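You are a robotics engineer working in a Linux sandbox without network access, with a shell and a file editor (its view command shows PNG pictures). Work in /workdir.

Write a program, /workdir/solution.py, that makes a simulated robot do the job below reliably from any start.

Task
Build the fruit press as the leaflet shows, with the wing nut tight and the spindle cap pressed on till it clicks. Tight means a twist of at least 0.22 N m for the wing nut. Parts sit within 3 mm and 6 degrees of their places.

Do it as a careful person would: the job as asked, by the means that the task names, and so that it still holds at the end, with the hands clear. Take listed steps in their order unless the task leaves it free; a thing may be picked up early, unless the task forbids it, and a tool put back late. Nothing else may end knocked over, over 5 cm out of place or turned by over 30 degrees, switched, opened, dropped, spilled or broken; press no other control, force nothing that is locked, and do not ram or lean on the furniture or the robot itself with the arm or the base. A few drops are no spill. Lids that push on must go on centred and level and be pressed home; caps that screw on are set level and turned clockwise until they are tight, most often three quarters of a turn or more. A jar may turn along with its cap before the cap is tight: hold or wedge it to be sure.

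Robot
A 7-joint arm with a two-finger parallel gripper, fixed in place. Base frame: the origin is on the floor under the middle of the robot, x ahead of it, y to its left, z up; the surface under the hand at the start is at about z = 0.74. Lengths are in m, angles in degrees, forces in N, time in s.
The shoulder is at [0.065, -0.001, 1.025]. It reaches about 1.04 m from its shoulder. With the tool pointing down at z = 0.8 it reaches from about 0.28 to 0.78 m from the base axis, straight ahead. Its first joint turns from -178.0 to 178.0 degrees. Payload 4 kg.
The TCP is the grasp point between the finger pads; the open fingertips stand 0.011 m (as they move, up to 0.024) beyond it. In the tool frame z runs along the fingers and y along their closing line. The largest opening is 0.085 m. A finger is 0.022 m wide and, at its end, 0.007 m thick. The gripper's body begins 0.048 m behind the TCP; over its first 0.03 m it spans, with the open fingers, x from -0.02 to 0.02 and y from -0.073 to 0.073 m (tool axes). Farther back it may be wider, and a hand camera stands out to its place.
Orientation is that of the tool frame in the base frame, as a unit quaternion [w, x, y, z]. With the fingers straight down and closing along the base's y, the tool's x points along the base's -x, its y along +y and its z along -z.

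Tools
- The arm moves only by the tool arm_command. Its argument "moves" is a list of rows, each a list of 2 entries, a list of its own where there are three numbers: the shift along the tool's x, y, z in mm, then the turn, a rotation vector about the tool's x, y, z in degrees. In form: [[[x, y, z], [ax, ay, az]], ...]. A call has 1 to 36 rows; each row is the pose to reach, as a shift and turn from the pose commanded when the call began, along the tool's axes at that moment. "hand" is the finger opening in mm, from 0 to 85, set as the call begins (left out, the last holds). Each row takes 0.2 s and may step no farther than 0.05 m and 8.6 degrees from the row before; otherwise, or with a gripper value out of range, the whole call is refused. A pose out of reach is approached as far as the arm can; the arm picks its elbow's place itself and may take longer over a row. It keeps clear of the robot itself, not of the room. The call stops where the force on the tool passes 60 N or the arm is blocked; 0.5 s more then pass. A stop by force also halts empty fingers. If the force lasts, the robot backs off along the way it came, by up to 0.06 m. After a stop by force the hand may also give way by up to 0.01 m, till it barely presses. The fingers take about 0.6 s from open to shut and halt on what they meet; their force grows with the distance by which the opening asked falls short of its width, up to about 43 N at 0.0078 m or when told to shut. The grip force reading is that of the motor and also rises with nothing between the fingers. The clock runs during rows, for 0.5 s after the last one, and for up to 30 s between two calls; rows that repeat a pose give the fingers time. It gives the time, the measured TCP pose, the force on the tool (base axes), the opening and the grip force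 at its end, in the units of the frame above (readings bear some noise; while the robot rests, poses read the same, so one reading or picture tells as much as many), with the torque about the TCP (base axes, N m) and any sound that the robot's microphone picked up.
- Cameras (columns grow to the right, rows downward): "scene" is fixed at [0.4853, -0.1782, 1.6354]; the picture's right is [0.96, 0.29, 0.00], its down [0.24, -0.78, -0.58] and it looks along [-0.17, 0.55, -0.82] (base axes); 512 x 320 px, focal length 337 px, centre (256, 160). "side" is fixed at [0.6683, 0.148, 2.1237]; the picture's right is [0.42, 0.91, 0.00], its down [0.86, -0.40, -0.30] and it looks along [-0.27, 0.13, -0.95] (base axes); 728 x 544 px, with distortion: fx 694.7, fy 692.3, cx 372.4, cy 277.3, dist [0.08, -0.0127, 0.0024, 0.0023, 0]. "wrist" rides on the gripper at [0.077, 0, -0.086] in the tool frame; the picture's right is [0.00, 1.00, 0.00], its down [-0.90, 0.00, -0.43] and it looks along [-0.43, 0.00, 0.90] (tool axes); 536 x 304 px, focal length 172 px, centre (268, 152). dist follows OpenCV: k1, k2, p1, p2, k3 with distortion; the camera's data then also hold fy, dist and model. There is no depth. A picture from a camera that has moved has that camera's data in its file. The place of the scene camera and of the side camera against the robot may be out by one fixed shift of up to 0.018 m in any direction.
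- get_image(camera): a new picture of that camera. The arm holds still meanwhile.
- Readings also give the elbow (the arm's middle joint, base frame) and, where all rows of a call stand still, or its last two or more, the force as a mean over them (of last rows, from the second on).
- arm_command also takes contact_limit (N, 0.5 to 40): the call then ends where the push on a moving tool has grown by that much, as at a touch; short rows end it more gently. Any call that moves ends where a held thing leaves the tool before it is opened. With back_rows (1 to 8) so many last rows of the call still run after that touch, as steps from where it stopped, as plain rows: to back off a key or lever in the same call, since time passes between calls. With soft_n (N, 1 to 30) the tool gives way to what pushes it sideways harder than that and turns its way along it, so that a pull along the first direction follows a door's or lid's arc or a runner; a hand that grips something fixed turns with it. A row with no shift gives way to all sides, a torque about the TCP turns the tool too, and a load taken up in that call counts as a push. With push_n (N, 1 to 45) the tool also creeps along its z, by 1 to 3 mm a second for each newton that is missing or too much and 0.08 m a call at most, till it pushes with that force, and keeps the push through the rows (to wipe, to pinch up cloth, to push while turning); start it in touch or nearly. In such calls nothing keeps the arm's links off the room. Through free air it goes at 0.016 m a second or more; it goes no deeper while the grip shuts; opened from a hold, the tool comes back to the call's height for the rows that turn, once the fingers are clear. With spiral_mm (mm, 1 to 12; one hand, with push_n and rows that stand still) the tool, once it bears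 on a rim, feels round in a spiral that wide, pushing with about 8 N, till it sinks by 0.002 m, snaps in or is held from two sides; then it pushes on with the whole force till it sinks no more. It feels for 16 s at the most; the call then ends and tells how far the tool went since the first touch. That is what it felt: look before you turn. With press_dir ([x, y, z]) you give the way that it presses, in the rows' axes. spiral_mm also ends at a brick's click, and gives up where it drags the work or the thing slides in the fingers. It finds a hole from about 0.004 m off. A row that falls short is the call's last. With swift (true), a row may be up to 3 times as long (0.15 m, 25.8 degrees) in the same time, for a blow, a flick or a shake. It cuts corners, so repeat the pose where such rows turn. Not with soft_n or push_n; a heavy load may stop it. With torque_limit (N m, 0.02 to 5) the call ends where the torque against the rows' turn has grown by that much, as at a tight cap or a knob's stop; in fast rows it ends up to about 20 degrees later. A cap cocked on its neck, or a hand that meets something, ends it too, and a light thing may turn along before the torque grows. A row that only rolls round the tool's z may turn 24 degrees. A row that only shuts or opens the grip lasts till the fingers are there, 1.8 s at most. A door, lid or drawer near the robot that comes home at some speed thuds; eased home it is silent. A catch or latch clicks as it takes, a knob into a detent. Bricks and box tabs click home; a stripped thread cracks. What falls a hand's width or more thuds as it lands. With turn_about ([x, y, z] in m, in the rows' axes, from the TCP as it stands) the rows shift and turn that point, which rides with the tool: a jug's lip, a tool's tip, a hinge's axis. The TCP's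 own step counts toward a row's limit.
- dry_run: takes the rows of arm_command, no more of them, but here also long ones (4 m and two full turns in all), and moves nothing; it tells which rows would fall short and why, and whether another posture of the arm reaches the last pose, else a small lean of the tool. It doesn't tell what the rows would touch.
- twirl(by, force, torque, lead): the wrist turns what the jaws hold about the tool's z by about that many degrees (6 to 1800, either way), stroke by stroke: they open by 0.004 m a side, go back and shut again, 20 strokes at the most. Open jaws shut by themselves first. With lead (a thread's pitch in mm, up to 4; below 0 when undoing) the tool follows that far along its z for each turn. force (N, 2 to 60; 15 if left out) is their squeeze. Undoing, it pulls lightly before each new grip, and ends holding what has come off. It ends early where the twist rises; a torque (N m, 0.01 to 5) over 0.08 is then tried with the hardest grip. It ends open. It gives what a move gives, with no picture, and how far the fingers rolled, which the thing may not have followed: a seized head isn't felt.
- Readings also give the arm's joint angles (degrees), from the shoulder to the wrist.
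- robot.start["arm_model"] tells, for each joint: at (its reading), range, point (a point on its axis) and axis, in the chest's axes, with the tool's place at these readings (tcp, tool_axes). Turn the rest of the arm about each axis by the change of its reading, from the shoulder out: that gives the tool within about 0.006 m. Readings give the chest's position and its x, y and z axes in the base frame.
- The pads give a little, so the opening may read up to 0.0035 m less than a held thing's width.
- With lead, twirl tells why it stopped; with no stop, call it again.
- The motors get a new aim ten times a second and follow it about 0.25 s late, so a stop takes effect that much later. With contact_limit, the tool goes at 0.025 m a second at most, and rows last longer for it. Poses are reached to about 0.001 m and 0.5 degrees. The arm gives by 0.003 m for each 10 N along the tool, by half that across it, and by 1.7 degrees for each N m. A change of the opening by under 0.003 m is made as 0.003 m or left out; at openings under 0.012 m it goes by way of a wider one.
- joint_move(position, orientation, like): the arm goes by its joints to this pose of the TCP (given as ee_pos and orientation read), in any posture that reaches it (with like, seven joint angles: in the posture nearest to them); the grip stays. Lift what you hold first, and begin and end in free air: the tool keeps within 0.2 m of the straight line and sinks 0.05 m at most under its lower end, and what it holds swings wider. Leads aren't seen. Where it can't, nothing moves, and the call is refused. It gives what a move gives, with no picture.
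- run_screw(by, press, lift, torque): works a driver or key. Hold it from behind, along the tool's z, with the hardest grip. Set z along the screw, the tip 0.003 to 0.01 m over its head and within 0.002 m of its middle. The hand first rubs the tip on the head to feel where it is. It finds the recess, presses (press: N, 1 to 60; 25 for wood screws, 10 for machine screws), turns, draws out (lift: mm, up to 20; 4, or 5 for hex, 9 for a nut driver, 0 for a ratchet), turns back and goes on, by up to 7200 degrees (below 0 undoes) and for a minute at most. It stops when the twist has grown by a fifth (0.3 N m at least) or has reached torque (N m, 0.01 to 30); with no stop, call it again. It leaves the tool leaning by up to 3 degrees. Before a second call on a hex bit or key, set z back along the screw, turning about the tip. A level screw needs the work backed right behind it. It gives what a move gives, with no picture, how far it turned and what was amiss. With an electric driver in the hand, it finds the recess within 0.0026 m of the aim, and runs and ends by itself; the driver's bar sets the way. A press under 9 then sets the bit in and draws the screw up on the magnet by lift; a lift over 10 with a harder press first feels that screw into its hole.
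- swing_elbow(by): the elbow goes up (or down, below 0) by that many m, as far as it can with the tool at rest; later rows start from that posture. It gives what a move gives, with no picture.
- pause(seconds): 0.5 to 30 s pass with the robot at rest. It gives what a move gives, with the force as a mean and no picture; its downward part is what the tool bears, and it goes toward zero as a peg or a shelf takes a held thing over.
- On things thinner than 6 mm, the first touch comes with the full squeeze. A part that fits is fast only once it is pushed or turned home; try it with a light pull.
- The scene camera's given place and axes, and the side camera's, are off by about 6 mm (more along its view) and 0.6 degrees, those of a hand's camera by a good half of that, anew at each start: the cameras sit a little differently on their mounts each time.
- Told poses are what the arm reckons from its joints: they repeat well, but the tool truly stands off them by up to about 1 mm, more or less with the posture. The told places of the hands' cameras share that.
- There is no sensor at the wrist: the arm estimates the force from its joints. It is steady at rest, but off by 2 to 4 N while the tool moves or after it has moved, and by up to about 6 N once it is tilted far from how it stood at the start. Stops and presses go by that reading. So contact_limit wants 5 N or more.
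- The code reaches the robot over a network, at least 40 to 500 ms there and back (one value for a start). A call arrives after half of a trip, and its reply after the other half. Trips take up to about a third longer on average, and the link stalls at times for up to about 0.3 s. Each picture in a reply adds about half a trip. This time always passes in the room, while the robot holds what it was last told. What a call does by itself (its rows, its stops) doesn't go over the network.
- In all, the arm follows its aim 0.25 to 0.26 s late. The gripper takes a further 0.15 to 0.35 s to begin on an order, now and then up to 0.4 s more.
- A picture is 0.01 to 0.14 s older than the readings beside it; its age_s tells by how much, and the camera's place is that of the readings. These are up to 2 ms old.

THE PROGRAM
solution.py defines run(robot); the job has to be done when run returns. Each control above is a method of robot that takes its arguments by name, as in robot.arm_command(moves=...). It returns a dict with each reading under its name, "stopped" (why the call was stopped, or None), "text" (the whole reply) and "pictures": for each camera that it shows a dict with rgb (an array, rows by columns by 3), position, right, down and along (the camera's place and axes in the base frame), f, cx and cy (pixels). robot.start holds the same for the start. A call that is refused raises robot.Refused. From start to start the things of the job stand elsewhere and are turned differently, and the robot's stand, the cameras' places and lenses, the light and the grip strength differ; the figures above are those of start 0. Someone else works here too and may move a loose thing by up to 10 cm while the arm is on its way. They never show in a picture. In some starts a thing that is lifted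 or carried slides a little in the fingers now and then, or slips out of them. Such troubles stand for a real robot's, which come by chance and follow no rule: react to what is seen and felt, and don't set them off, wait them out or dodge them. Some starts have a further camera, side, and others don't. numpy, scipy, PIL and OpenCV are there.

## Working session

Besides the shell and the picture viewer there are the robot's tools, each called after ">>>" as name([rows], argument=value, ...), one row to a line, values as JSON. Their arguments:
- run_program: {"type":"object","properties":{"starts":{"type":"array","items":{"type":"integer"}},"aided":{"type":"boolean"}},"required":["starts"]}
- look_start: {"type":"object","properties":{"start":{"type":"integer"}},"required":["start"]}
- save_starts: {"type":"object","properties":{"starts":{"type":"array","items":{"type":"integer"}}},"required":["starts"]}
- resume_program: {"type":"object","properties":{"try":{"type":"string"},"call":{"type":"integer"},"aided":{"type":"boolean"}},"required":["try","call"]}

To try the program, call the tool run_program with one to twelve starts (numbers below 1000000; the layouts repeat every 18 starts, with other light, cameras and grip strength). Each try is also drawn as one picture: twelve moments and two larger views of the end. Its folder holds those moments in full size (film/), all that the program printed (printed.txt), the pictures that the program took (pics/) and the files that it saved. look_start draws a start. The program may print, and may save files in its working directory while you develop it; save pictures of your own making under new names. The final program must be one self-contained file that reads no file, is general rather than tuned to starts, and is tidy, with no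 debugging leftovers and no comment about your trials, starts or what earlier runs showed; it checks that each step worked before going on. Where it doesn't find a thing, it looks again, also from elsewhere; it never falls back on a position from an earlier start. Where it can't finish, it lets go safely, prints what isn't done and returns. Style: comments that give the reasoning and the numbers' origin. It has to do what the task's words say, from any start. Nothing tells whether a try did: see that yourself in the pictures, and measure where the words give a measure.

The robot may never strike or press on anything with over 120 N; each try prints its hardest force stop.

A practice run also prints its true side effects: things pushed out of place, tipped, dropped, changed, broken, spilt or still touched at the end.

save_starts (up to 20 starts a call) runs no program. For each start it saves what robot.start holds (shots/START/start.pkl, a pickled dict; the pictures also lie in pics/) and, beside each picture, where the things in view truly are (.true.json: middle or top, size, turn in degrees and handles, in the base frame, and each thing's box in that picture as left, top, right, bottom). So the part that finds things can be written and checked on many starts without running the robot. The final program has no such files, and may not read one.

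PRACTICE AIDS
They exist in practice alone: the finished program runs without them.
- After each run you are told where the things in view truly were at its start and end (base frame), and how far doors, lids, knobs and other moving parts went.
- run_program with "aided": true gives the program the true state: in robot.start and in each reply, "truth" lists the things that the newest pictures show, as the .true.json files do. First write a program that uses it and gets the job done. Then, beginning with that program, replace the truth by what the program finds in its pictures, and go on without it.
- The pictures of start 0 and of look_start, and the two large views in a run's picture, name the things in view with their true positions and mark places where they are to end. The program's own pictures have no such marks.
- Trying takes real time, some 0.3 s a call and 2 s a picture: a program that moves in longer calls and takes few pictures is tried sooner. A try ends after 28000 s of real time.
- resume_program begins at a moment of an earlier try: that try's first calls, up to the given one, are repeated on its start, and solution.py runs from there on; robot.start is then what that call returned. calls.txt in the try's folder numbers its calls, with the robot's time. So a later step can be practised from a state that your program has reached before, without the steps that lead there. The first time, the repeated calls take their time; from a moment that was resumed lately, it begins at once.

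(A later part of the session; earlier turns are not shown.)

```bash
cd /workdir/dev && cat lib.py t56.py sh.sh hook.py drop2.py; ls ../ ; ls ../runs 2>/dev/null | tail -20
```

```text
import sys,glob,json,time,pickle,os
import numpy as np, cv2
for f in sorted(glob.glob('/workdir/src/p[0-9]*.py')): exec(compile(open(f).read(),f,'exec'),globals())
np.set_printoptions(suppress=True,linewidth=200,precision=4)
CAM_IN_TOOL=None
def loadview(f,mount=np.zeros(6),gap=0.085):
    p=json.load(open(f[:-4]+'.json')); p['rgb']=cv2.imread(f)[...,::-1].copy()
    C=shift(*p['position']); C[:3,:3]=Rotation.from_matrix(np.array([p['right'],p['down'],p['along']]).T).as_matrix()
    M=shift(0.077,0,-0.086); a=np.radians(25.6); M[:3,:3]=np.array([[0,1,0],[-np.cos(a),0,-np.sin(a)],[-np.sin(a),0,np.cos(a)]]).T
    v=View(p,C@inv(M),gap,mount); v.name=f; return v
def truth(k):
    out={}
    for cam in('side','scene','wrist'):
        for t in json.load(open('/workdir/shots/%d/pics/000_%s.true.json'%(k%18,cam)))['things']:
            n={'press stand':'stand','drain disc':'disc','pressing plate':'plate','basket hoop':'hoop','pressing block':'block','thrust collar':'collar','oak stave':'stave'}[t['name']]
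            T=shift(t['centre'][0],t['centre'][1],t['foot_top_z'][0])@spin(Z,t['yaw']+(90 if n=='stave' else 0))
            if n=='stand': T=T@shift(0,0.013,0)
            if not any(apart(T,o)<0.005 for o in out.setdefault(n,[])): out[n].append(T)
    return out
def draw(v,P,k=4,pad=12,col=(0,255,0),gamma=0.8,P2=None):
    uv=v.project(P); x0,y0=np.maximum(uv.min(0)-pad,0).astype(int); x1,y1=(uv.max(0)+pad).astype(int)
    im=cv2.resize((255*(v.rgb[y0:y1,x0:x1,::-1]/255.)**gamma).astype(np.uint8),None,fx=k,fy=k,interpolation=cv2.INTER_CUBIC)
    for u,w in (uv-[x0,y0]+.5)*k-.5: cv2.circle(im,(int(round(u)),int(round(w))),1,col,-1)
    if P2 is not None:
        for u,w in (v.project(P2)-[x0,y0]+.5)*k-.5: cv2.circle(im,(int(round(u)),int(round(w))),1,(255,0,0),-1)
    return im
def drawfit(v,shape,T,around=(),size=400,text=''):
    P=v.edges(placed(shape,T),list(around))[0]
    if len(P)<2: return np.zeros((size,size,3),np.uint8)
    uv=v.project(P); k=size/((uv.max(0)-uv.min(0)).max()+24)
    im=draw(v,P,k); cv2.putText(im,text,(2,14),0,0.5,(255,255,0),1); return im
def sheet(ims,cols,size=400,name='a'):
    out=[]
    for im in ims:
        s=size/max(im.shape[:2])
        if abs(s-1)>0.02: im=cv2.resize(im,None,fx=s,fy=s,interpolation=cv2.INTER_AREA if s<1 else cv2.INTER_CUBIC)
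        o=np.zeros((size,size,3),np.uint8); im=im[:size,:size]; o[:im.shape[0],:im.shape[1]]=im; out.append(o)
    while len(out)%cols: out.append(np.zeros_like(out[0]))
    cv2.imwrite('/workdir/v/%s.png'%name,np.vstack([np.hstack(out[i:i+cols]) for i in range(0,len(out),cols)]))
def wrist(run): return sorted(glob.glob('/workdir/runs/%s/pics/*_wrist.png'%run),key=lambda f:int(os.path.basename(f).split('_')[0]))
def recs(run): return {r['n']:r for r in pickle.load(open('/workdir/runs/%s/rec.pkl'%run,'rb'))}
def replay(run,n,R=None):
    R=R or recs(run); r=R[n]; f=wrist(run)[-len(R):][list(R).index(n)]
    p=json.load(open(f[:-4]+'.json')); p['rgb']=cv2.imread(f)[...,::-1].copy()
    later=[x['mount'] for x in R.values() if x['mount'].any()]
    v=View(p,r['tool'],r['gap'],later[0] if later else r['mount']); v.name=f; v.truth=r['truth']
    b=Bench(fakearm(run,v)); b.things=[Thing(t[0],t[1]) for t in r['things']]
    for t,x in zip(b.things,r['things']):
        if x[2] is not None: t.put(x[1],b.things[x[2]])
        if x[3]: t.put(x[1],b.arm)
        if t.name=='stand': b.stand=t
    b.ground=np.vstack([carry(t[1],skin_of(t[0],0.02)) for t in next(x for x in R.values() if len(x['things'])>20)['things']]) if any(len(x['things'])>20 for x in R.values()) else b.ground
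    return v,b
def fakearm(run,v=None):
    class R: Refused=Exception
    k=int(str(run).split('start')[-1])%18
    r=R(); r.start=pickle.load(open('/workdir/shots/%d/start.pkl'%k,'rb')); a=Arm(r)
    if v is not None: a.pose=a.aim=v.tool; a.gap=v.gap; a.roll=a.posture(v.tool)[2]
    return a
def overlay(v,b,k=2,box=None,gamma=0.8):
    S=b.solids()+(placed(b.held.shape,v.tool@b.held.local) if b.held else [])
    im=cv2.resize((255*(v.rgb[...,::-1]/255.)**gamma).astype(np.uint8),None,fx=k,fy=k,interpolation=cv2.INTER_CUBIC)
    for t in b.things:
        sh=placed(t.shape,v.tool@t.local if t is b.held else t.pose)
        P=v.edges(sh,S)[0]
        for u,w in (v.project(P)+.5)*k-.5: cv2.circle(im,(int(round(u)),int(round(w))),1 if k>2 else 0,(255,255,0) if t is b.held else (0,255,0),-1)
    if box: im=im[box[1]*k:box[3]*k,box[0]*k:box[2]*k]
    return im
def save(ims,cols,name='a'):
    ims=list(ims)
    while len(ims)%cols: ims.append(np.zeros_like(ims[0]))
    cv2.imwrite('/workdir/v/%s.png'%name,np.vstack([np.hstack(ims[i:i+cols]) for i in range(0,len(ims),cols)]))
from lib import *
run='041_start7007'; R=recs(run); ns=list(R)
def state(name):
    for n in ns:
        th=R[n]['things']
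        if len(th)<20: continue
        t=[x for x in th if x[0]==name][0]
        if t[3]: return prev
        prev=n
for name in ('disc','hoop','plate','block','collar','nut','cap'):
    v,b=replay(run,state(name),R); P=Planner(b); part=b.named(name)[0]; seat=shift(z=PARTS[name].low); out=[]
    az=bearing(part.pose[:3,3]-b.arm.shoulder); az=15 if az<45 else 80
    for d in (0.7,0.75,0.8,0.85,0.9,0.95):
        xy=b.arm.shoulder+d*toward(az); part.put(shift(xy[0],xy[1],BENCH)@spin(Z,30))
        pl=P.choose(part,seat); out.append('%.2f:%.0f/%.0f%s'%(d,pl.cost,min(pl.taking,99),'' if not pl.hold else 'S' if pl.place.host else 'B'))
    print(name,*out,flush=True)
v,b=replay(run,state('disc'),R); P=Planner(b); T0=b.stand.pose; b.things=[t for t in b.things if t.name!='leaflet']
for d in (0.68,0.70,0.72,0.75):
    xy=b.arm.shoulder+d*toward(b.arm.azimuth(T0)); T=T0.copy(); T[:2,3]=xy[:2]; b.stand.put(T); S=b.solids(); out=[]
    for name in PARTS:
        seats=SLOTS if name=='stave' else [shift(z=PARTS[name].low)]
        out.append('%s %.0f'%(name,max(min(P.placing(name,h,p,S) for h in PARTS[name].holds for p in P.seats(name,s)) for s in seats)))
    print(d,*out)
#!/bin/bash
# sh.sh run [pattern] [from] [to]: very compact log
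awk -v a=${3:-0} -v b=${4:-99999} '$1>=a && $1<=b' /workdir/runs/$1/log.txt | grep -E "${2:-DROP|PLAN|TROUBLE|FOUND|WAYOUT|UNSEATED|RESULT|DRAG|UNCOVER|Error|File}" | grep -v "Slipped dropped" | sed -E "s/^ *([0-9]+) +[0-9.]+/\1/; s/ d0\.[0-9]+ j6.*j3 -?[0-9]+//; s/\{'contact_limit': ([0-9.]+)\}/CL\1/; s/, / /g; s/None/-/g; s/\b0\././g; s/ +/ /g; s/array//g; s/FIND //; s/(guesses[^(]*\([^)]*\)).*/\1/" | cut -c1-${W:-150}


# ---- practice logging (not part of the final program)
import pickle as _pickle, time as _time, traceback as _tb
np.set_printoptions(suppress=True, linewidth=220, precision=4)
_S = {"n": 0, "t": 0.0, "truth": None, "rec": [], "depth": 0}
def say(*a):
    with open("log.txt", "a") as f: print("%3d %5.1f" % (_S["n"], _S["t"]), *a, file=f)
def _mm(v): return np.round(1000 * np.asarray(v), 1).tolist()
def _d(A, B): return _mm((inv(A) @ B)[:3, 3]), np.round(turn_between(A, B), 1).tolist()
class _Robot:
    def __init__(s, r): s.r, s.start, s.Refused = r, r.start, r.Refused
    def __getattr__(s, name):
        def call(**kw):
            out = getattr(s.r, name)(**kw); _S["n"] += 1; _S["t"] = out.get("t", _S["t"]); _S["reply"] = out
            if name == "get_image": _S["truth"] = out.get("truth")
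            return out
        return call
def _true(name, near):
    t = _S["truth"]
    if not t: return None
    t = t["things"] if isinstance(t, dict) else t
    t = [x for x in t if x["name"].split()[-1] == name]
    if not t: return None
    x = min(t, key=lambda x: norm(np.array(x["centre"]) - near))
    return x["centre"], x["yaw"], x["tilt"], x["foot_top_z"]
def _wrap(cls, name, after):
    if not hasattr(cls, name): return
    old = getattr(cls, name)
    def new(self, *a, **k):
        before = after(self, None, *a, first=True, **k)
        out = old(self, *a, **k)
        after(self, out, *a, first=False, before=before, **k)
        return out
    setattr(cls, name, new)
_read = Arm.read
def _read2(self, reply):
    _read(self, reply); self.reply = reply
Arm.read = _read2
_send = Arm.send
def _send2(self, poses, opening=None, **limits):
    try: return _send(self, poses, opening, **limits)
    finally:
        r = self.reply; extra = [l[:60] for l in r["text"].split("\n") if l.split(":")[0] not in ("t","ee_pos","orientation","ft_force","ft_torque","finger_gap","grasp_force","joint angles","elbow","chest position","chest axes","joints allow a turn about the tool's z of","mean force")]
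        st, b, ro = self.posture(self.pose)
        say("   send", len(poses), opening, limits or "", r["ee_pos"], "err", _mm((self.pose - poses[-1])[:3, 3]), round(norm(turn_between(self.pose, poses[-1])), 1), "F", r["ft_force"], "Tz", r["ft_torque"][2], "gap", r["finger_gap"],
            "d%.3f j6 %.0f/%.0f j7 %.0f/%.0f j3 %.0f" % (st, b, r["joint angles"][5], ro, self.roll, r["joint angles"][2]), extra or "")
Arm.send = _send2
_look = Arm.look
def _look2(self):
    v = _look(self); v.n = _S["n"]; b = _S.get("bench")
    _S["rec"].append(dict(n=v.n, tool=v.tool, gap=v.gap, mount=self.mount, truth=_S["truth"],
        things=[(t.name, t.pose, b.things.index(t.on) if t.on in b.things else None, t is b.held) for t in b.things]))
    _pickle.dump(_S["rec"], open("rec.pkl", "wb"))
    return v
Arm.look = _look2
_fit = fit
def fit(views, shape, T, *a, **k):
    P, share = _fit(views, shape, T, *a, **k); _S["share"] = round(float(share), 2); return P, share
_settle = settle
def settle(*a, **k):
    P, score = _settle(*a, **k); _S["share"] = (_S["share"], round(float(score), 2)); return P, score
def _centre(thing, T): return carry(T, (0, 0, max(s.high[2] for s in thing.shape) / 2))
def _follow(self, out, thing, view, *a, first, before=None, **k):
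    if first: return thing.pose
    say(" follow", thing.name, out, "share", _S["share"], _d(before, thing.pose), np.round(_centre(thing, thing.pose), 4), _true(thing.name, _centre(thing, thing.pose)) or "")
_wrap(Bench, "follow", _follow)
def _held(self, out, view, *a, first, before=None, **k):
    p = self.bench.held
    if first: return p.local
    c = _centre(p, view.tool @ p.local)
    say(" held", p.name, round(out, 2), _d(before, p.local), np.round(c, 4), round(tilt_of(view.tool @ p.local), 1), _true(p.name, c) or "")
_wrap(Builder, "follow_held", _held)
def _pitch(hold): return np.degrees(np.arctan2(-hold.tool[2, 0], -hold.tool[2, 2]))
def _choose(self, out, part, *a, first, before=None, **k):
    if first: return _time.process_time()
    if not out.hold: return say("PLAN", part.name, "none")
    T = part.pose @ out.same @ out.hold.tool
    say("PLAN", part.name, "cost %.1f/%.1f pitch %.0f w %.0f slant %.0f" % (out.cost, out.taking, _pitch(out.hold), 1000 * out.hold.width, 180 - tilt_of(T)), np.round(part.middle, 3),
        "->", out.place.host.name if out.place.host else "bench", np.round(out.place.pose[:3, 3], 3), "tilt %.0f" % tilt_of(out.place.pose @ out.place.tipped), "%.1fs" % (_time.process_time() - before))
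_wrap(Planner, "choose", _choose)
def _again(self, out, thing, *a, first, before=None, **k):
    say("FIND", thing.name, "..." if first else "FOUND", np.round(thing.middle, 4), round(tilt_of(thing.pose)), "" if first else (thing.on.name if thing.on else None, _true(thing.name, thing.middle)))
_wrap(Bench, "find_part", _again)
_wrap(Bench, "find_host", _again)
def _guesses(self, out, part, views, near, reach, *a, first, before=None, **k):
    if first: return _time.process_time()
    say(" guesses", reach, [v.n for v in views], np.round(near, 3), [(round(float(s), 2), np.round(carry(T, middle_of(part.name)), 3).tolist(), round(tilt_of(T)), h.name if h else None) for s, T, h in out[:2]], "%.0fs" % (_time.process_time() - before))
_wrap(Bench, "guesses", _guesses)
_init = Stuck.__init__
def _init2(self, *a):
    say("TROUBLE", type(self).__name__, *a); _init(self, *a)
Stuck.__init__ = _init2
def _lower(self, out, part, place, first, before=None):
    if not first: say(" lowered", part.name, "short %.1f" % (1000 * (part.pose - place.pose @ place.tipped)[2, 3]))
_wrap(Builder, "lower", _lower)
def _out(self, out, part, first, before=None):
    if not first and out.any(): say("WAYOUT", out)
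_wrap(Planner, "way_out", _out)
def _seated(self, out, part, *a, first, before=None, **k):
    if not first and part.on is self.bench.stand and _S.get(id(part)) is not part.local:
        _S[id(part)] = part.local; say("SEATED" if out else "UNSEATED", part.name, _d(a[0], part.local))
_wrap(Builder, "is_seated", _seated)
def _dragging(self, out, part, first, before=None):
    if first: return _time.process_time()
    say("DRAGPLAN", part.name, round(out[0], 1), "" if out[1] is None else (round(180 - tilt_of(out[1])), out[1][:3, 3], out[2]), "%.1fs" % (_time.process_time() - before))
_wrap(Planner, "pushing", _dragging)
_wrap(Builder, "push", lambda self, out, part, *a, first, before=None: first and say("DRAG", part.name))
_wrap(Builder, "uncover", lambda self, out, part, *a, first, before=None: first and say("UNCOVER", part.name))
def _survey(self, out, first, before=None):
    if first: _S["bench"] = self
    else: say("SURVEY", np.round(self.arm.mount * [1e3, 1e3, 1e3, 1, 1, 1], 2), [(t.name, np.round(t.pose[:2, 3], 3).tolist()) for t in self.things if t.name != "stave"])
_wrap(Bench, "survey", _survey)
_run = run
def run(robot):
    try: _run(_Robot(robot)); print("t %.0f" % _S["t"])
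    except Exception: say(_tb.format_exc()); print(_tb.format_exc()[-600:])
    say("END")

# ---- practice: let parts fall in motion at a random point of the carry
import random as _random
_D = {"r": None, "seen": set(), "res": [], "open": None}
_lower0 = Builder.lower
def _lower_drop(self, part, place):
    arm = self.arm
    r = _D["r"] = _D["r"] or _random.Random(int(1e9 * part.pose[0, 3]))
    if place.host is self.bench.stand:
        if _D["open"] and _D["open"][0] is part:
            say("RESULT ok", part.name, _S["n"] - _D["open"][1]); _D["res"].append("%s+%d" % (part.name, _S["n"] - _D["open"][1])); _D["open"] = None
        if id(part) not in _D["seen"] and not _D["open"]:
            _D["seen"].add(id(part))
            if r.random() < _P.get(part.name, 0.5):
                old = arm.send; _D["open"] = part, _S["n"]
                def send(rows, opening=None, **k):
                    del arm.send
                    n = r.randrange(1, max(2, len(rows) - 3))
                    old(rows[:n]); old(rows[n:n + 3] or rows[-1:], arm.gap + 0.012); say("DROP", part.name, np.round(part.middle, 3), "row", n, len(rows), "off %.3f" % norm((part.middle - self.bench.stand.pose[:3, 3])[:2]))
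                    raise Slipped("dropped")
                arm.send = send
    return _lower0(self, part, place)
Builder.lower = _lower_drop
_leave0 = Builder.leave
def _leave(self):
    print(*_D["res"], "OPEN " + _D["open"][0].name if _D["open"] else ""); _leave0(self)
Builder.leave = _leave
_P = {"stave": 0.12}
dev
mk.sh
pics
runs
shots
solution.py
src
start0
v
041_start7014
041_start7015
041_start7016
041_start7017
042_start113
042_start5015
042_start7001
042_start7004
043_start8010
043_start8011
043_start8012
043_start8013
043_start8014
043_start8015
043_start8016
043_start8017
043_start8018
043_start8019
043_start8020
043_start8021
```

```bash
cd /workdir/dev && W=125 ./sh.sh 043_start8018 "DROP|PLAN|TROUBLE|FOUND|DRAG|UNCOVER|False" 100 300 | head -40; echo; W=125 ./sh.sh 043_start8013 "DROP|PLAN|TROUBLE|FOUND|DRAG|UNCOVER|False" | grep -v "PLAN stave cost [0-9]\.[0-9]/" | head -120
```

```text
106 PLAN stave cost 1.6/.0 pitch 0 w 22 slant 0 [.656 .303 .794] -> stand [.433 .543 .782] tilt 0 .3s
117 PLAN stave cost 1.7/.0 pitch 0 w 22 slant 0 [.179 .663 .794] -> stand [.408 .561 .782] tilt 0 .4s
136 PLAN stave cost 2.1/.3 pitch -5 w 22 slant 5 [.207 .697 .794] -> stand [.378 .564 .782] tilt 0 .4s
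143 DROP stave [.341 .639 .942] row 13 26 off .141
160 stave FOUND [.3249 .7082 .745 ] 90 (- -)
160 PLAN stave cost 17.3/2.3 pitch 90 w 22 slant 0 [.325 .708 .745] -> bench [.239 .419 .745] tilt 90 3.9s
178 PLAN stave cost 16.1/2.3 pitch -90 w 22 slant 0 [.195 .439 .745] -> bench [.152 .458 .745] tilt 90 6.3s
188 PLAN stave cost 16.1/2.3 pitch -90 w 22 slant 0 [.195 .439 .745] -> bench [.152 .458 .745] tilt 90 6.0s
198 PLAN stave cost 16.1/2.3 pitch -90 w 22 slant 0 [.195 .439 .745] -> bench [.152 .458 .745] tilt 90 5.7s
208 PLAN stave cost 16.1/2.3 pitch -90 w 22 slant 0 [.195 .439 .745] -> bench [.152 .458 .745] tilt 90 6.2s
218 PLAN stave cost 16.1/2.3 pitch -90 w 22 slant 0 [.195 .439 .745] -> bench [.152 .458 .745] tilt 90 6.2s
230 PLAN stave cost 16.1/2.3 pitch -90 w 22 slant 0 [.195 .439 .745] -> bench [.152 .458 .745] tilt 90 5.8s
242 PLAN stave cost 16.1/2.3 pitch -90 w 22 slant 0 [.195 .439 .745] -> bench [.152 .458 .745] tilt 90 6.2s
252 PLAN stave cost 16.1/2.3 pitch -90 w 22 slant 0 [.195 .439 .745] -> bench [.152 .458 .745] tilt 90 6.2s
262 PLAN stave cost 16.1/2.3 pitch -90 w 22 slant 0 [.195 .439 .745] -> bench [.152 .458 .745] tilt 90 6.0s
272 PLAN stave cost 16.1/2.3 pitch -90 w 22 slant 0 [.195 .439 .745] -> bench [.152 .458 .745] tilt 90 5.5s
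282 PLAN stave cost 16.1/2.3 pitch -90 w 22 slant 0 [.195 .439 .745] -> bench [.152 .458 .745] tilt 90 5.5s
292 PLAN stave cost 16.1/2.3 pitch -90 w 22 slant 0 [.195 .439 .745] -> bench [.152 .458 .745] tilt 90 6.0s

18 PLAN disc cost 5.5/4.2 pitch 38 w 24 slant 38 [.225 .388 .752] -> stand [.419 .524 .782] tilt 0 .7s
25 DROP disc [.326 .459 .986] row 5 14 off .113
42 disc FOUND [.298 .4406 .752 ] 0 (- -)
42 PLAN disc cost 5.7/4.4 pitch 38 w 24 slant 38 [.298 .441 .752] -> stand [.418 .524 .782] tilt 0 .5s
56 PLAN stave cost .3/.0 pitch 0 w 22 slant 0 [.648 .278 .794] -> stand [.473 .544 .782] tilt 0 .4s
149 DROP stave [.268 .473 .902] row 4 16 off .158
286 stave FOUND [-.0107 .7306 .751 ] 90 (- -)
288 follow stave False share (.4 .24) ([.0 .0 .0] [.0 .0 .0]) [-.0107 .7306 .751 ] 
288 TROUBLE Missed the stave is not where it should be
441 stave FOUND [-.0173 .7385 .751 ] 90 (- -)
447 TROUBLE Missed the stave could not be gripped
608 stave FOUND [-.0061 .7349 .745 ] 90 (- -)
608 PLAN stave cost 17.6/2.9 pitch -100 w 22 slant 10 [-.006 .735 .745] -> bench [.291 .409 .745] tilt 90 3.0s
610 follow stave False share (.37 .11) ([.0 .0 .0] [.0 .0 .0]) [-.0061 .7349 .745 ] 
610 TROUBLE Missed the stave is not where it should be
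668 follow rack False share .3 ([.0 .0 .0] [.0 .0 .0]) [.5701 .1998 .751 ] 
668 follow stave False share .1 ([.0 .0 .0] [.0 .0 .0]) [.4933 .1225 .7935] 
668 follow stave False share .19 ([-.0 -.0 .0] [.0 .0 .0]) [.5242 .1532 .7935] 
700 stave FOUND [.6073 .3545 .7513] 90 (- -)
725 follow rack False share .15 ([.0 .0 .0] [.0 .0 .0]) [.5701 .1998 .751 ] 
725 TROUBLE Missed the rack is not where it should be
736 rack FOUND [.6658 .3212 .751 ] 0 (- -)
754 DROP stave [.44 .469 .944] row 8 16 off .058
771 stave FOUND [.5656 .4481 .751 ] 90 (- -)
800 TROUBLE Missed the stave could not be gripped
814 follow stave False share .38 ([-.0 .0 .0] [.0 .0 .0]) [.6725 .3502 .7928] 
814 TROUBLE Missed the stave is not where it should be
823 follow cap False share (.0 .0) ([.0 .0 .0] [.0 .0 .0]) [.7197 .4128 .75 ] 
959 stave FOUND [-.0139 .735 .751 ] 90 (- -)
965 TROUBLE Missed the stave could not be gripped
1118 stave FOUND [-.0243 .7442 .751 ] 90 (- -)
1124 TROUBLE Missed the stave could not be gripped
1269 stave FOUND [-.1674 1.0438 .745 ] 90 (- -)
1269 PLAN stave none
1269 DRAGPLAN stave 40 .0s
1269 TROUBLE Missed the hand cannot get at the stave
1531 stave FOUND [.3315 .567 .8192] 20 (- -)
1531 PLAN stave cost .6/.1 pitch 40 w 10 slant 20 [.332 .567 .819] -> rack [.199 .563 .746] tilt 0 10.7s
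1533 follow stave False share (.39 .16) ([.0 .0 .0] [.0 .0 .0]) [.3315 .567 .8192] 
1533 TROUBLE Missed the stave is not where it should be
1706 stave FOUND [.4866 .583 .7689] 70 (- -)
1706 PLAN stave none
1706 DRAGPLAN stave 40 1.1s
1706 TROUBLE Missed the hand cannot get at the stave
1890 stave FOUND [.4819 .4644 .7578] 81 (- -)
1890 PLAN stave none
1890 DRAGPLAN stave 33.2 (45 ([.4511 .3981 .7678]) ([.0689 .0579 . ])) .8s
1890 TROUBLE Missed the hand cannot get at the stave
2074 stave FOUND [.3827 .5654 .9161] 27 (- -)
2076 TROUBLE Missed the stave has moved
2079 follow stave False share (.41 .21) ([-.0 .0 .0] [.0 .0 .0]) [.3803 .5614 .9161] 
2079 TROUBLE Missed the stave is not where it should be
2244 stave FOUND [-.0179 .737 .751 ] 90 (- -)
2251 TROUBLE Missed the stave could not be gripped
2365 stave FOUND [.2811 .4979 .745 ] 90 (- -)
2365 PLAN stave cost 14.5/10.7 pitch 65 w 22 slant 25 [.281 .498 .745] -> rack [.625 .22 .746] tilt 0 3.1s
2365 DRAGPLAN stave 1.7 (15 ([.286 .5612 .7691]) ([-.0156 -.0886 . ])) .8s
2365 DRAG stave
2554 stave FOUND [.4941 .5732 .7598] 81 (- -)
2554 TROUBLE Stuck the stave does not get into its place
```

```bash
cd /workdir && cat src/p4*.py; sed -n 1,115p src/p2*.py
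```

```text
# ------------------------------------------------------------------------------------------ arm

class Stuck(Exception):
    """The work cannot go on."""


class Missed(Stuck):
    """This attempt at a step went wrong; another may do."""


class Slipped(Missed):
    """The held thing has left the fingers."""


class Buried(Missed):
    """Parts of the press keep the hand from a part that has fallen into it, or sits askew in it."""


UPPER_ARM, FOREARM, WRIST_TO_TCP = 0.4208, 0.3143, 0.3095   # from robot.start["arm_model"]
STRETCH, BEND, ROLL = 0.727, 113, 160   # a little inside the limits: 0.735 m, 117 and 175 degrees


def hand_at(point, heading, pitch=0.0):
    """A pose with the fingers down.  The camera looks toward heading; with pitch the fingers tip
    that way too, and the camera comes lower."""
    return shift(*point) @ spin(Z, heading) @ spin(Y, 180 - pitch)


def heading_and_lean(T):
    lean = tipping(-Z, T[:3, 2])
    return bearing(-(spin(lean, -1) @ T)[:3, 0]), lean


def upward(T):
    """The steepest way up for the hand at T that has no part along the fingers' closing line."""
    up = Z - T[2, 1] * T[:3, 1]
    return up / norm(up)


def backed(T, rise):
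    return shift(*rise * upward(T)) @ T


def straight(A, B, step=0.04, turn=8.0):
    """Poses from A (left out) to B, evenly spaced."""
    roll = turn_between(A, B)
    n = max(1, int(np.ceil(max(apart(A, B) / step, norm(roll) / turn))))
    return [shift(*(B - A)[:3, 3] * k / n) @ A @ spin(roll, k / n) for k in range(1, n + 1)]


def thinned(start, path, step=0.045, turn=8.2):
    """As few of a path's closely spaced poses as the limits of a row (0.05 m, 8.6 degrees) allow."""
    rows = [start]
    for here, then in zip(path, path[1:] + [None]):
        if then is None or apart(rows[-1], then) > step or norm(turn_between(rows[-1], then)) > turn:
            rows += straight(rows[-1], here, step, turn)
    return rows[1:]


class Arm:
    """Sends poses to the robot, and knows what it can reach."""

    def __init__(self, robot):
        self.robot, self.mount, self.heard = robot, np.zeros(6), ""
        self.holding = 0.0   # the width of what is gripped
        model = robot.start["arm_model"]
        self.shoulder = np.add(robot.start["chest position"], model["point"][0][:2] + model["point"][1][2:])
        self.read(robot.start)
        self.aim = self.pose

    def read(self, reply):
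        self.pose = shift(*reply["ee_pos"])
        self.pose[:3, :3] = Rotation.from_quat(np.roll(reply["orientation"], -1)).as_matrix()
        self.gap, self.roll = reply["finger_gap"], reply["joint angles"][6]
        self.force, self.torque = np.array(reply["ft_force"]), np.array(reply["ft_torque"])
        self.heard += "".join(line for line in reply["text"].splitlines() if line.startswith("heard"))

    def posture(self, T):
        """With the elbow up: the distance from shoulder to wrist, and the last two joints' angles.
        The bend counts as below 0 where the hand points up from the forearm."""
        span = T[:3, 3] - WRIST_TO_TCP * T[:3, 2] - self.shoulder
        stretch = norm(span)
        along = span / stretch
        up = Z - along[2] * along
        cos = np.clip((stretch ** 2 + FOREARM ** 2 - UPPER_ARM ** 2) / (2 * stretch * FOREARM), -1, 1)
        sin, up = np.sqrt(1 - cos ** 2), up / norm(up)
        forearm, above = (cos * along - sin * up) @ T[:3, :3], (sin * along + cos * up) @ T[:3, 2]
        return stretch, np.degrees(np.arccos(forearm[2])) * (-1 if above > 0.1 else 1), bearing(forearm)

    def in_reach(self, T, pivot=None):
        """T, with the fingers tipped outward about pivot as far as the arm needs to get there."""
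        pivot = T[:3, 3] if pivot is None else pivot
        axis, lean, leaning = np.cross(toward(self.azimuth(T)), Z), 0.0, T
        while lean < 60:
            stretch, bend, _ = self.posture(leaning)
            lack = max((stretch - STRETCH) / 0.006, (bend - BEND) / 3)   # no more than the degrees needed
            if lack <= 0:
                break
            lean += lack + 0.1
            leaning = about(pivot, spin(axis, lean)) @ T
        return leaning

    def azimuth(self, T):
        return bearing(T[:3, 3] - self.shoulder)

    def across(self, A, B, bow=(0, 0, 0)):
        """Closely spaced poses from A, near which the hand is, to B, along an arc whose middle lies
        bow off the straight line.  The hand turns whichever way round keeps the last joint off its stops."""
        (begin, lean_a), (end, lean_b) = heading_and_lean(A), heading_and_lean(B)
        turn = self.posture(self.in_reach(B))[2] - self.roll + self.azimuth(B) - self.azimuth(A)
        turn += wrap(end - begin - turn)
        n = 1 + int(max((apart(A, B) + 2 * norm(bow)) / 0.014, (abs(turn) + norm(lean_b - lean_a)) / 4))
        return [shift(*(A + (B - A) * s)[:3, 3] + 4 * s * (1 - s) * np.array(bow)) @ spin(lean_a + (lean_b - lean_a) * s)
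                @ hand_at((0, 0, 0), begin + turn * s) for s in np.arange(n + 1) / n]

    def send(self, poses, opening=None, **limits):
        """Runs through the poses.  Tells whether something stopped the hand on the way."""
        if opening is not None:
            limits["hand"], self.holding = min(85.0, 1000 * opening), 0.0
        for k in range(0, len(poses), 36):
            rows = poses[k:k + 36]
            moves = [[(1000 * (inv(self.aim) @ P)[:3, 3]).tolist(), turn_between(self.aim, P).tolist()] for P in rows]
            try:
                reply = self.robot.arm_command(moves=moves, **limits)
            except self.robot.Refused as why:
                raise Missed(f"the robot refused a move ({why})") from why
            self.read(reply)
            # Rows count from the pose last commanded, which a stop sets to where the hand got.
            cut_short = reply["stopped"] or "out of reach" in reply["text"]
            self.aim = self.pose if cut_short else rows[-1]
            if "left the tool" in (reply["stopped"] or "") or self.gap < 0.5 * self.holding:
                self.holding = 0.0
                raise Slipped("a part has slipped")
            if reply["stopped"]:
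                return True
            if cut_short and poses[k + 36:]:
                return self.send(straight(self.aim, poses[k + 36]) + poses[k + 37:], **limits)
        return False

    def line(self, T, step=0.04, **limits):
        return self.send(straight(self.aim, T, step), **limits)

    def set_fingers(self, opening):
        self.send([self.aim], opening)

    def grip(self, width):
        """Shuts the fingers.  Tells whether they hold something about that wide."""
        self.set_fingers(0)
        self.holding = self.gap if abs(self.gap - width) < 0.003 + 0.05 * width else 0.0
        return bool(self.holding)

    def slide(self, offset, step=0.012, **limits):
        """Moves straight by the offset, leaning only as far as the reach asks."""
        start = self.aim
        return self.send([self.in_reach(shift(*np.multiply(offset, s)) @ start) for s in ticks(0, 1, step / norm(offset))[1:]], **limits)

    def rest(self):
        """In free air, later moves count from where the hand really is."""
        self.aim = self.pose

    def look(self):
        reply = self.robot.get_image(camera="wrist")
        return View(reply["pictures"]["wrist"], self.pose, self.gap, self.mount)


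# ------------------------------------------------------------------------------ the press's kit
# Sizes were measured in close pictures and by touch.  Each thing's origin is the middle of its
# underside, with z up when it stands as it does in the press.

BENCH = 0.74
SLOT_CIRCLE, SLOT_MOUTH, SLOT_FLOOR = 0.058, 0.056, 0.042
BASKET_TOP, SPINDLE_TOP = 0.137, 0.215
STAVE = np.array([0.010, 0.022, 0.095])   # x is its thickness, which is radial in the press
RACK_PITCH, RACK_FLOOR, RACK_TOP = 0.044, 0.006, 0.022

# Places of the staves in the stand's frame, whose -y is the spout.  The leaflet begins with
# the first six.
SLOTS = [spin(Z, 30 * k) @ shift(SLOT_CIRCLE, 0, SLOT_FLOOR) for k in range(12)]
POCKETS = [shift((k - 2.5) * RACK_PITCH, 0, RACK_FLOOR) for k in range(6)]


def socket(seat, depth=SLOT_MOUTH - SLOT_FLOOR):
    """The hole for a stave, with 0.5 mm of play all round."""
    return Box((0.011, 0.023, depth), seat @ shift(z=depth / 2), hollow=True)


def mouth(radius, at):
    """Where a bore opens, toward at's z."""
    return Tube(radius, -0.005, 0, hollow=True, at=at)


SHAPES = {
    "stand": [Tube(0.092, 0.030, 0.060, "red", bore=0.0885),
              Tube(0.0885, 0.030, 0.040, "red"),
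              Tube(0.070, 0.040, SLOT_MOUTH, "red", bore=0.048),
              Box((0.024, 0.028, 0.012), shift(0, -0.106, 0.044), "red"),
              Tube(0.005, 0.040, SPINDLE_TOP)] + [socket(s) for s in SLOTS]
    + [Box((0.024, 0.024, 0.030), spin(Z, a) @ shift(0.076, 0, 0.015), "red") for a in (90, 210, 330)],
    "leaflet": [Box((0.330, 0.416, 0.004), shift(z=0.147) @ spin(Y, -60))],
    "rack": [Box((0.264, 0.053, RACK_TOP), shift(z=RACK_TOP / 2), "pale")] + [socket(p, RACK_TOP - RACK_FLOOR) for p in POCKETS],
    "stave": [Box(STAVE - chamfer, shift(z=STAVE[2] / 2), "wood") for chamfer in ((0, 0, 0.003), (0.003, 0.003, 0))],
    "disc": [Tube(0.045, 0, 0.003, "pale"), Tube(0.012, 0.003, 0.024, "pale", bore=0.0065)],
    "hoop": [Tube(0.0688, 0, 0.016, "red", bore=0.065), Tube(0.0683, 0.013, 0.0165, "red", bore=0.0537)],
    "plate": [Tube(0.012, 0.015, 0.085, "black", bore=0.0065), Tube(0.050, 0, 0.015, "wood")],
    "block": [Box((0.080, 0.032, 0.020), shift(z=0.010), "wood"), mouth(0.0065, shift(z=0.020)), mouth(0.0065, spin(X, 180))],
    "collar": [Tube(0.016, 0, 0.010, "brass", bore=0.0065)],
    "nut": [Tube(0.012, 0, 0.016, "black", bore=0.0063)]
    + [Box((0.021, 0.007, 0.015), spin(Z, a) @ shift(0.020, 0, 0.014) @ spin(Y, -58), "black") for a in (0, 180)],
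    "cap": [Tube(0.0105, 0, 0.0155, "yellow"), Tube(0.006, 0.019, 0.020, "yellow"), mouth(0.0055, spin(X, 180))],
}


@functools.cache
def skin_of(name, step=0.002):
    """Points all over a thing."""
    return np.vstack([s.surface(step) for s in SHAPES[name] if not s.hollow])


def middle_of(name):
    return (skin_of(name).min(0) + skin_of(name).max(0)) / 2


def lying(name, turn):
    """The pose of a thing turned like that, on a surface, with its middle over the origin."""
    x, y, _ = carry(turn, middle_of(name))
    return shift(-x, -y, -carry(turn, skin_of(name))[:, 2].min()) @ turn


# The ways in which each part rests squarely on the bench.
UPRIGHT, ON_SIDE, ON_FACE, UPSIDE_DOWN = shift(), spin(X, 90), spin(Y, 90), spin(X, 180)
LIES = {name: [lying(name, turn) for turn in turns] for name, turns in {
    "stave": (ON_FACE, ON_SIDE), "disc": (UPRIGHT, UPSIDE_DOWN), "hoop": (UPRIGHT, ON_SIDE, UPSIDE_DOWN),
    "plate": (UPRIGHT,), "block": (UPRIGHT, ON_SIDE), "collar": (UPRIGHT, ON_SIDE),
    "nut": (UPRIGHT, ON_SIDE, UPSIDE_DOWN), "cap": (UPRIGHT, ON_SIDE, UPSIDE_DOWN)}.items()}


# ------------------------------------------------------------------------------------- the hand

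CAMERA = np.array([0.077, 0, -0.086])   # in the tool frame


def fingertip(gap):
    """How far the tips stand beyond the TCP.  The fingers swing on links 57 mm long, which
    gives the stated 11 mm when open and 24 mm when shut."""
    return np.sqrt(0.0571 ** 2 - (gap / 2 - 0.0055) ** 2) - 0.0328


def hand_shape(gap):
    """The gripper, its camera and the wrist in the tool frame, as seen in the fixed cameras."""
    def box(x, y, z):
        return Box([b - a for a, b in (x, y, z)], shift(*[(a + b) / 2 for a, b in (x, y, z)]))

    def link(a, b, width):
        run = np.subtract(b, a)
        at = shift(0, *np.add(a, b) / 2) @ spin(X, np.degrees(np.arctan2(run[1], run[0])))
        return Box((width, norm(run) + 0.008, 0.012), at)

    y, tip = gap / 2, fingertip(gap)
    swing = np.radians(40.4) - np.arcsin((y - 0.0055) / 0.0571)
    knee = 0.0306 + 0.0317 * np.cos(swing - 0.12), -0.0838 + 0.0317 * np.sin(swing - 0.12)
    finger = [box((-0.011, 0.011), (y, y + 0.007), (tip - 0.0375, tip)),
              box((-0.0065, 0.0065), (y + 0.007, y + 0.013), (tip - 0.0375, tip - 0.006)),
              link((y + 0.0072, tip - 0.0445), (y + 0.0251, tip - 0.051), 0.027),
              link((0.0127, -0.0773), (y + 0.0072, tip - 0.0445), 0.039),
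              link((y + 0.0251, tip - 0.051), knee, 0.027),
              link((0.0306, -0.0838), knee, 0.027)]
    body = [box((-0.02, 0.02), (-0.02, 0.02), (-0.078, -0.048)),
            box((-0.03, 0.03), (-0.0375, 0.0375), (-0.096, -0.078)),
            Tube(0.0375, -0.140, -0.096), Tube(0.047, -0.355, -0.140),
            box((-0.054, -0.033), (-0.017, 0.017), (-0.125, -0.085)),
            box((0.0375, 0.079), (-0.045, 0.045), (-0.178, -0.128)),
            box((0.0675, 0.0975), (-0.022, 0.022), (-0.128, -0.083))]
    return finger + placed(finger, spin(Z, 180)) + body


def hand_in_view(gap):
    """What of the hand its own camera sees: the fingers and the palm."""
    return hand_shape(gap)[:14]
```

```bash
cd /workdir/dev && W=220 ./sh.sh 043_start8013 "DROP|guesses|FOUND" 140 300; cat t52.py t42.py; ls ../runs/043_start8013 | head
```

```text
149 DROP stave [.268 .473 .902] row 4 16 off .158
158 guesses .24 [152 154 156 158] [.268 .473 .74 ] [(.32 [.319 .537 .745] 90 -)
166 guesses .09 [160 162 164 166] [.319 .537 .745] [(.36 [.336 .538 .756] 83 -)
174 guesses .09 [168 170 172 174] [.029 .678 .753] [(.45 [-.011 .731 .751] 90 -)
182 guesses .24 [176 178 180 182] [.423 .51 .74 ] [(.35 [.321 .536 .757] 90 -)
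190 guesses .09 [184 186 188 190] [.321 .536 .757] [(.33 [.327 .532 .745] 90 -)
198 guesses .09 [192 194 196 198] [.458 .602 .751] [(.34 [.44 .609 .757] 94 -)
206 guesses .24 [200 202 204 206] [.564 .205 .74 ] [(.28 [.372 .49 .754] 87 -)
214 guesses .09 [208 210 212 214] [.372 .49 .754] [(.34 [.315 .533 .774] 126 -)
222 guesses .09 [216 218 220 222] [ .784 -.039 .751] [(.16 [.87 -.125 .751] 90 -)
230 guesses .24 [224 226 228 230] [.424 .424 .74 ] [(.17 [.34 .483 .775] 90 -)
238 guesses .24 [232 234 236 238] [.205 .564 .74 ] [(.4 [.012 .719 .745] 90 -)
246 guesses .09 [240 242 244 246] [.012 .719 .745] [(.42 [-.025 .746 .751] 90 -)
254 guesses .24 [248 250 252 254] [. .6 .74] [(.45 [-.173 .816 .757] 86 -)
262 guesses .09 [256 258 260 262] [-.173 .816 .757] [(.24 [-.17 .837 .751] 90 -)
270 guesses .24 [264 266 268 270] [.6 . .74] [(.48 [.817 -.181 .745] 90 -)
278 guesses .09 [272 274 276 278] [ .817 -.181 .745] [(.22 [.889 -.121 .745] 90 -)
286 guesses .09 [280 282 284 286] [ .772 -.225 .745] [(.2 [.825 -.186 .745] 90 -)
286 stave FOUND [-.0107 .7306 .751 ] 90 (- -)
297 guesses .24 [291 293 295 297] [-.011 .731 .74 ] [(.32 [-.17 .971 .745] 90 -)
from lib import *
run=sys.argv[1]; R=recs(run); ims=[]
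for n in eval(sys.argv[2]):
    v,b=replay(run,n,R); im=overlay(v,b,k=1); cv2.putText(im,str(n),(2,14),0,0.5,(255,255,0),1); ims.append(im)
save(ims,int(sys.argv[3]) if len(sys.argv)>3 else 3)
from lib import *
def crops(run,ns,p,w=50,k=3.5):
    R=recs(run); ims=[]
    for n in ns:
        v,b=replay(run,n,R); uv=v.project(np.array(p)).astype(int)
        x0,y0=np.clip(uv-w,0,(536-2*w,304-2*w)); ims.append(cv2.resize((255*(v.rgb[y0:y0+2*w,x0:x0+2*w,::-1]/255.)**0.7).astype(np.uint8),(350,350),interpolation=cv2.INTER_CUBIC))
    return ims
if __name__=='__main__':
    ims=[]
    for a in sys.argv[2:]:
        ns,p,w=a.split(':'); ims+=crops(sys.argv[1],eval(ns),eval(p),int(w))
    save(ims,4)
calls.txt
film
film.png
log.txt
pics
printed.txt
rec.pkl
solution.py
```

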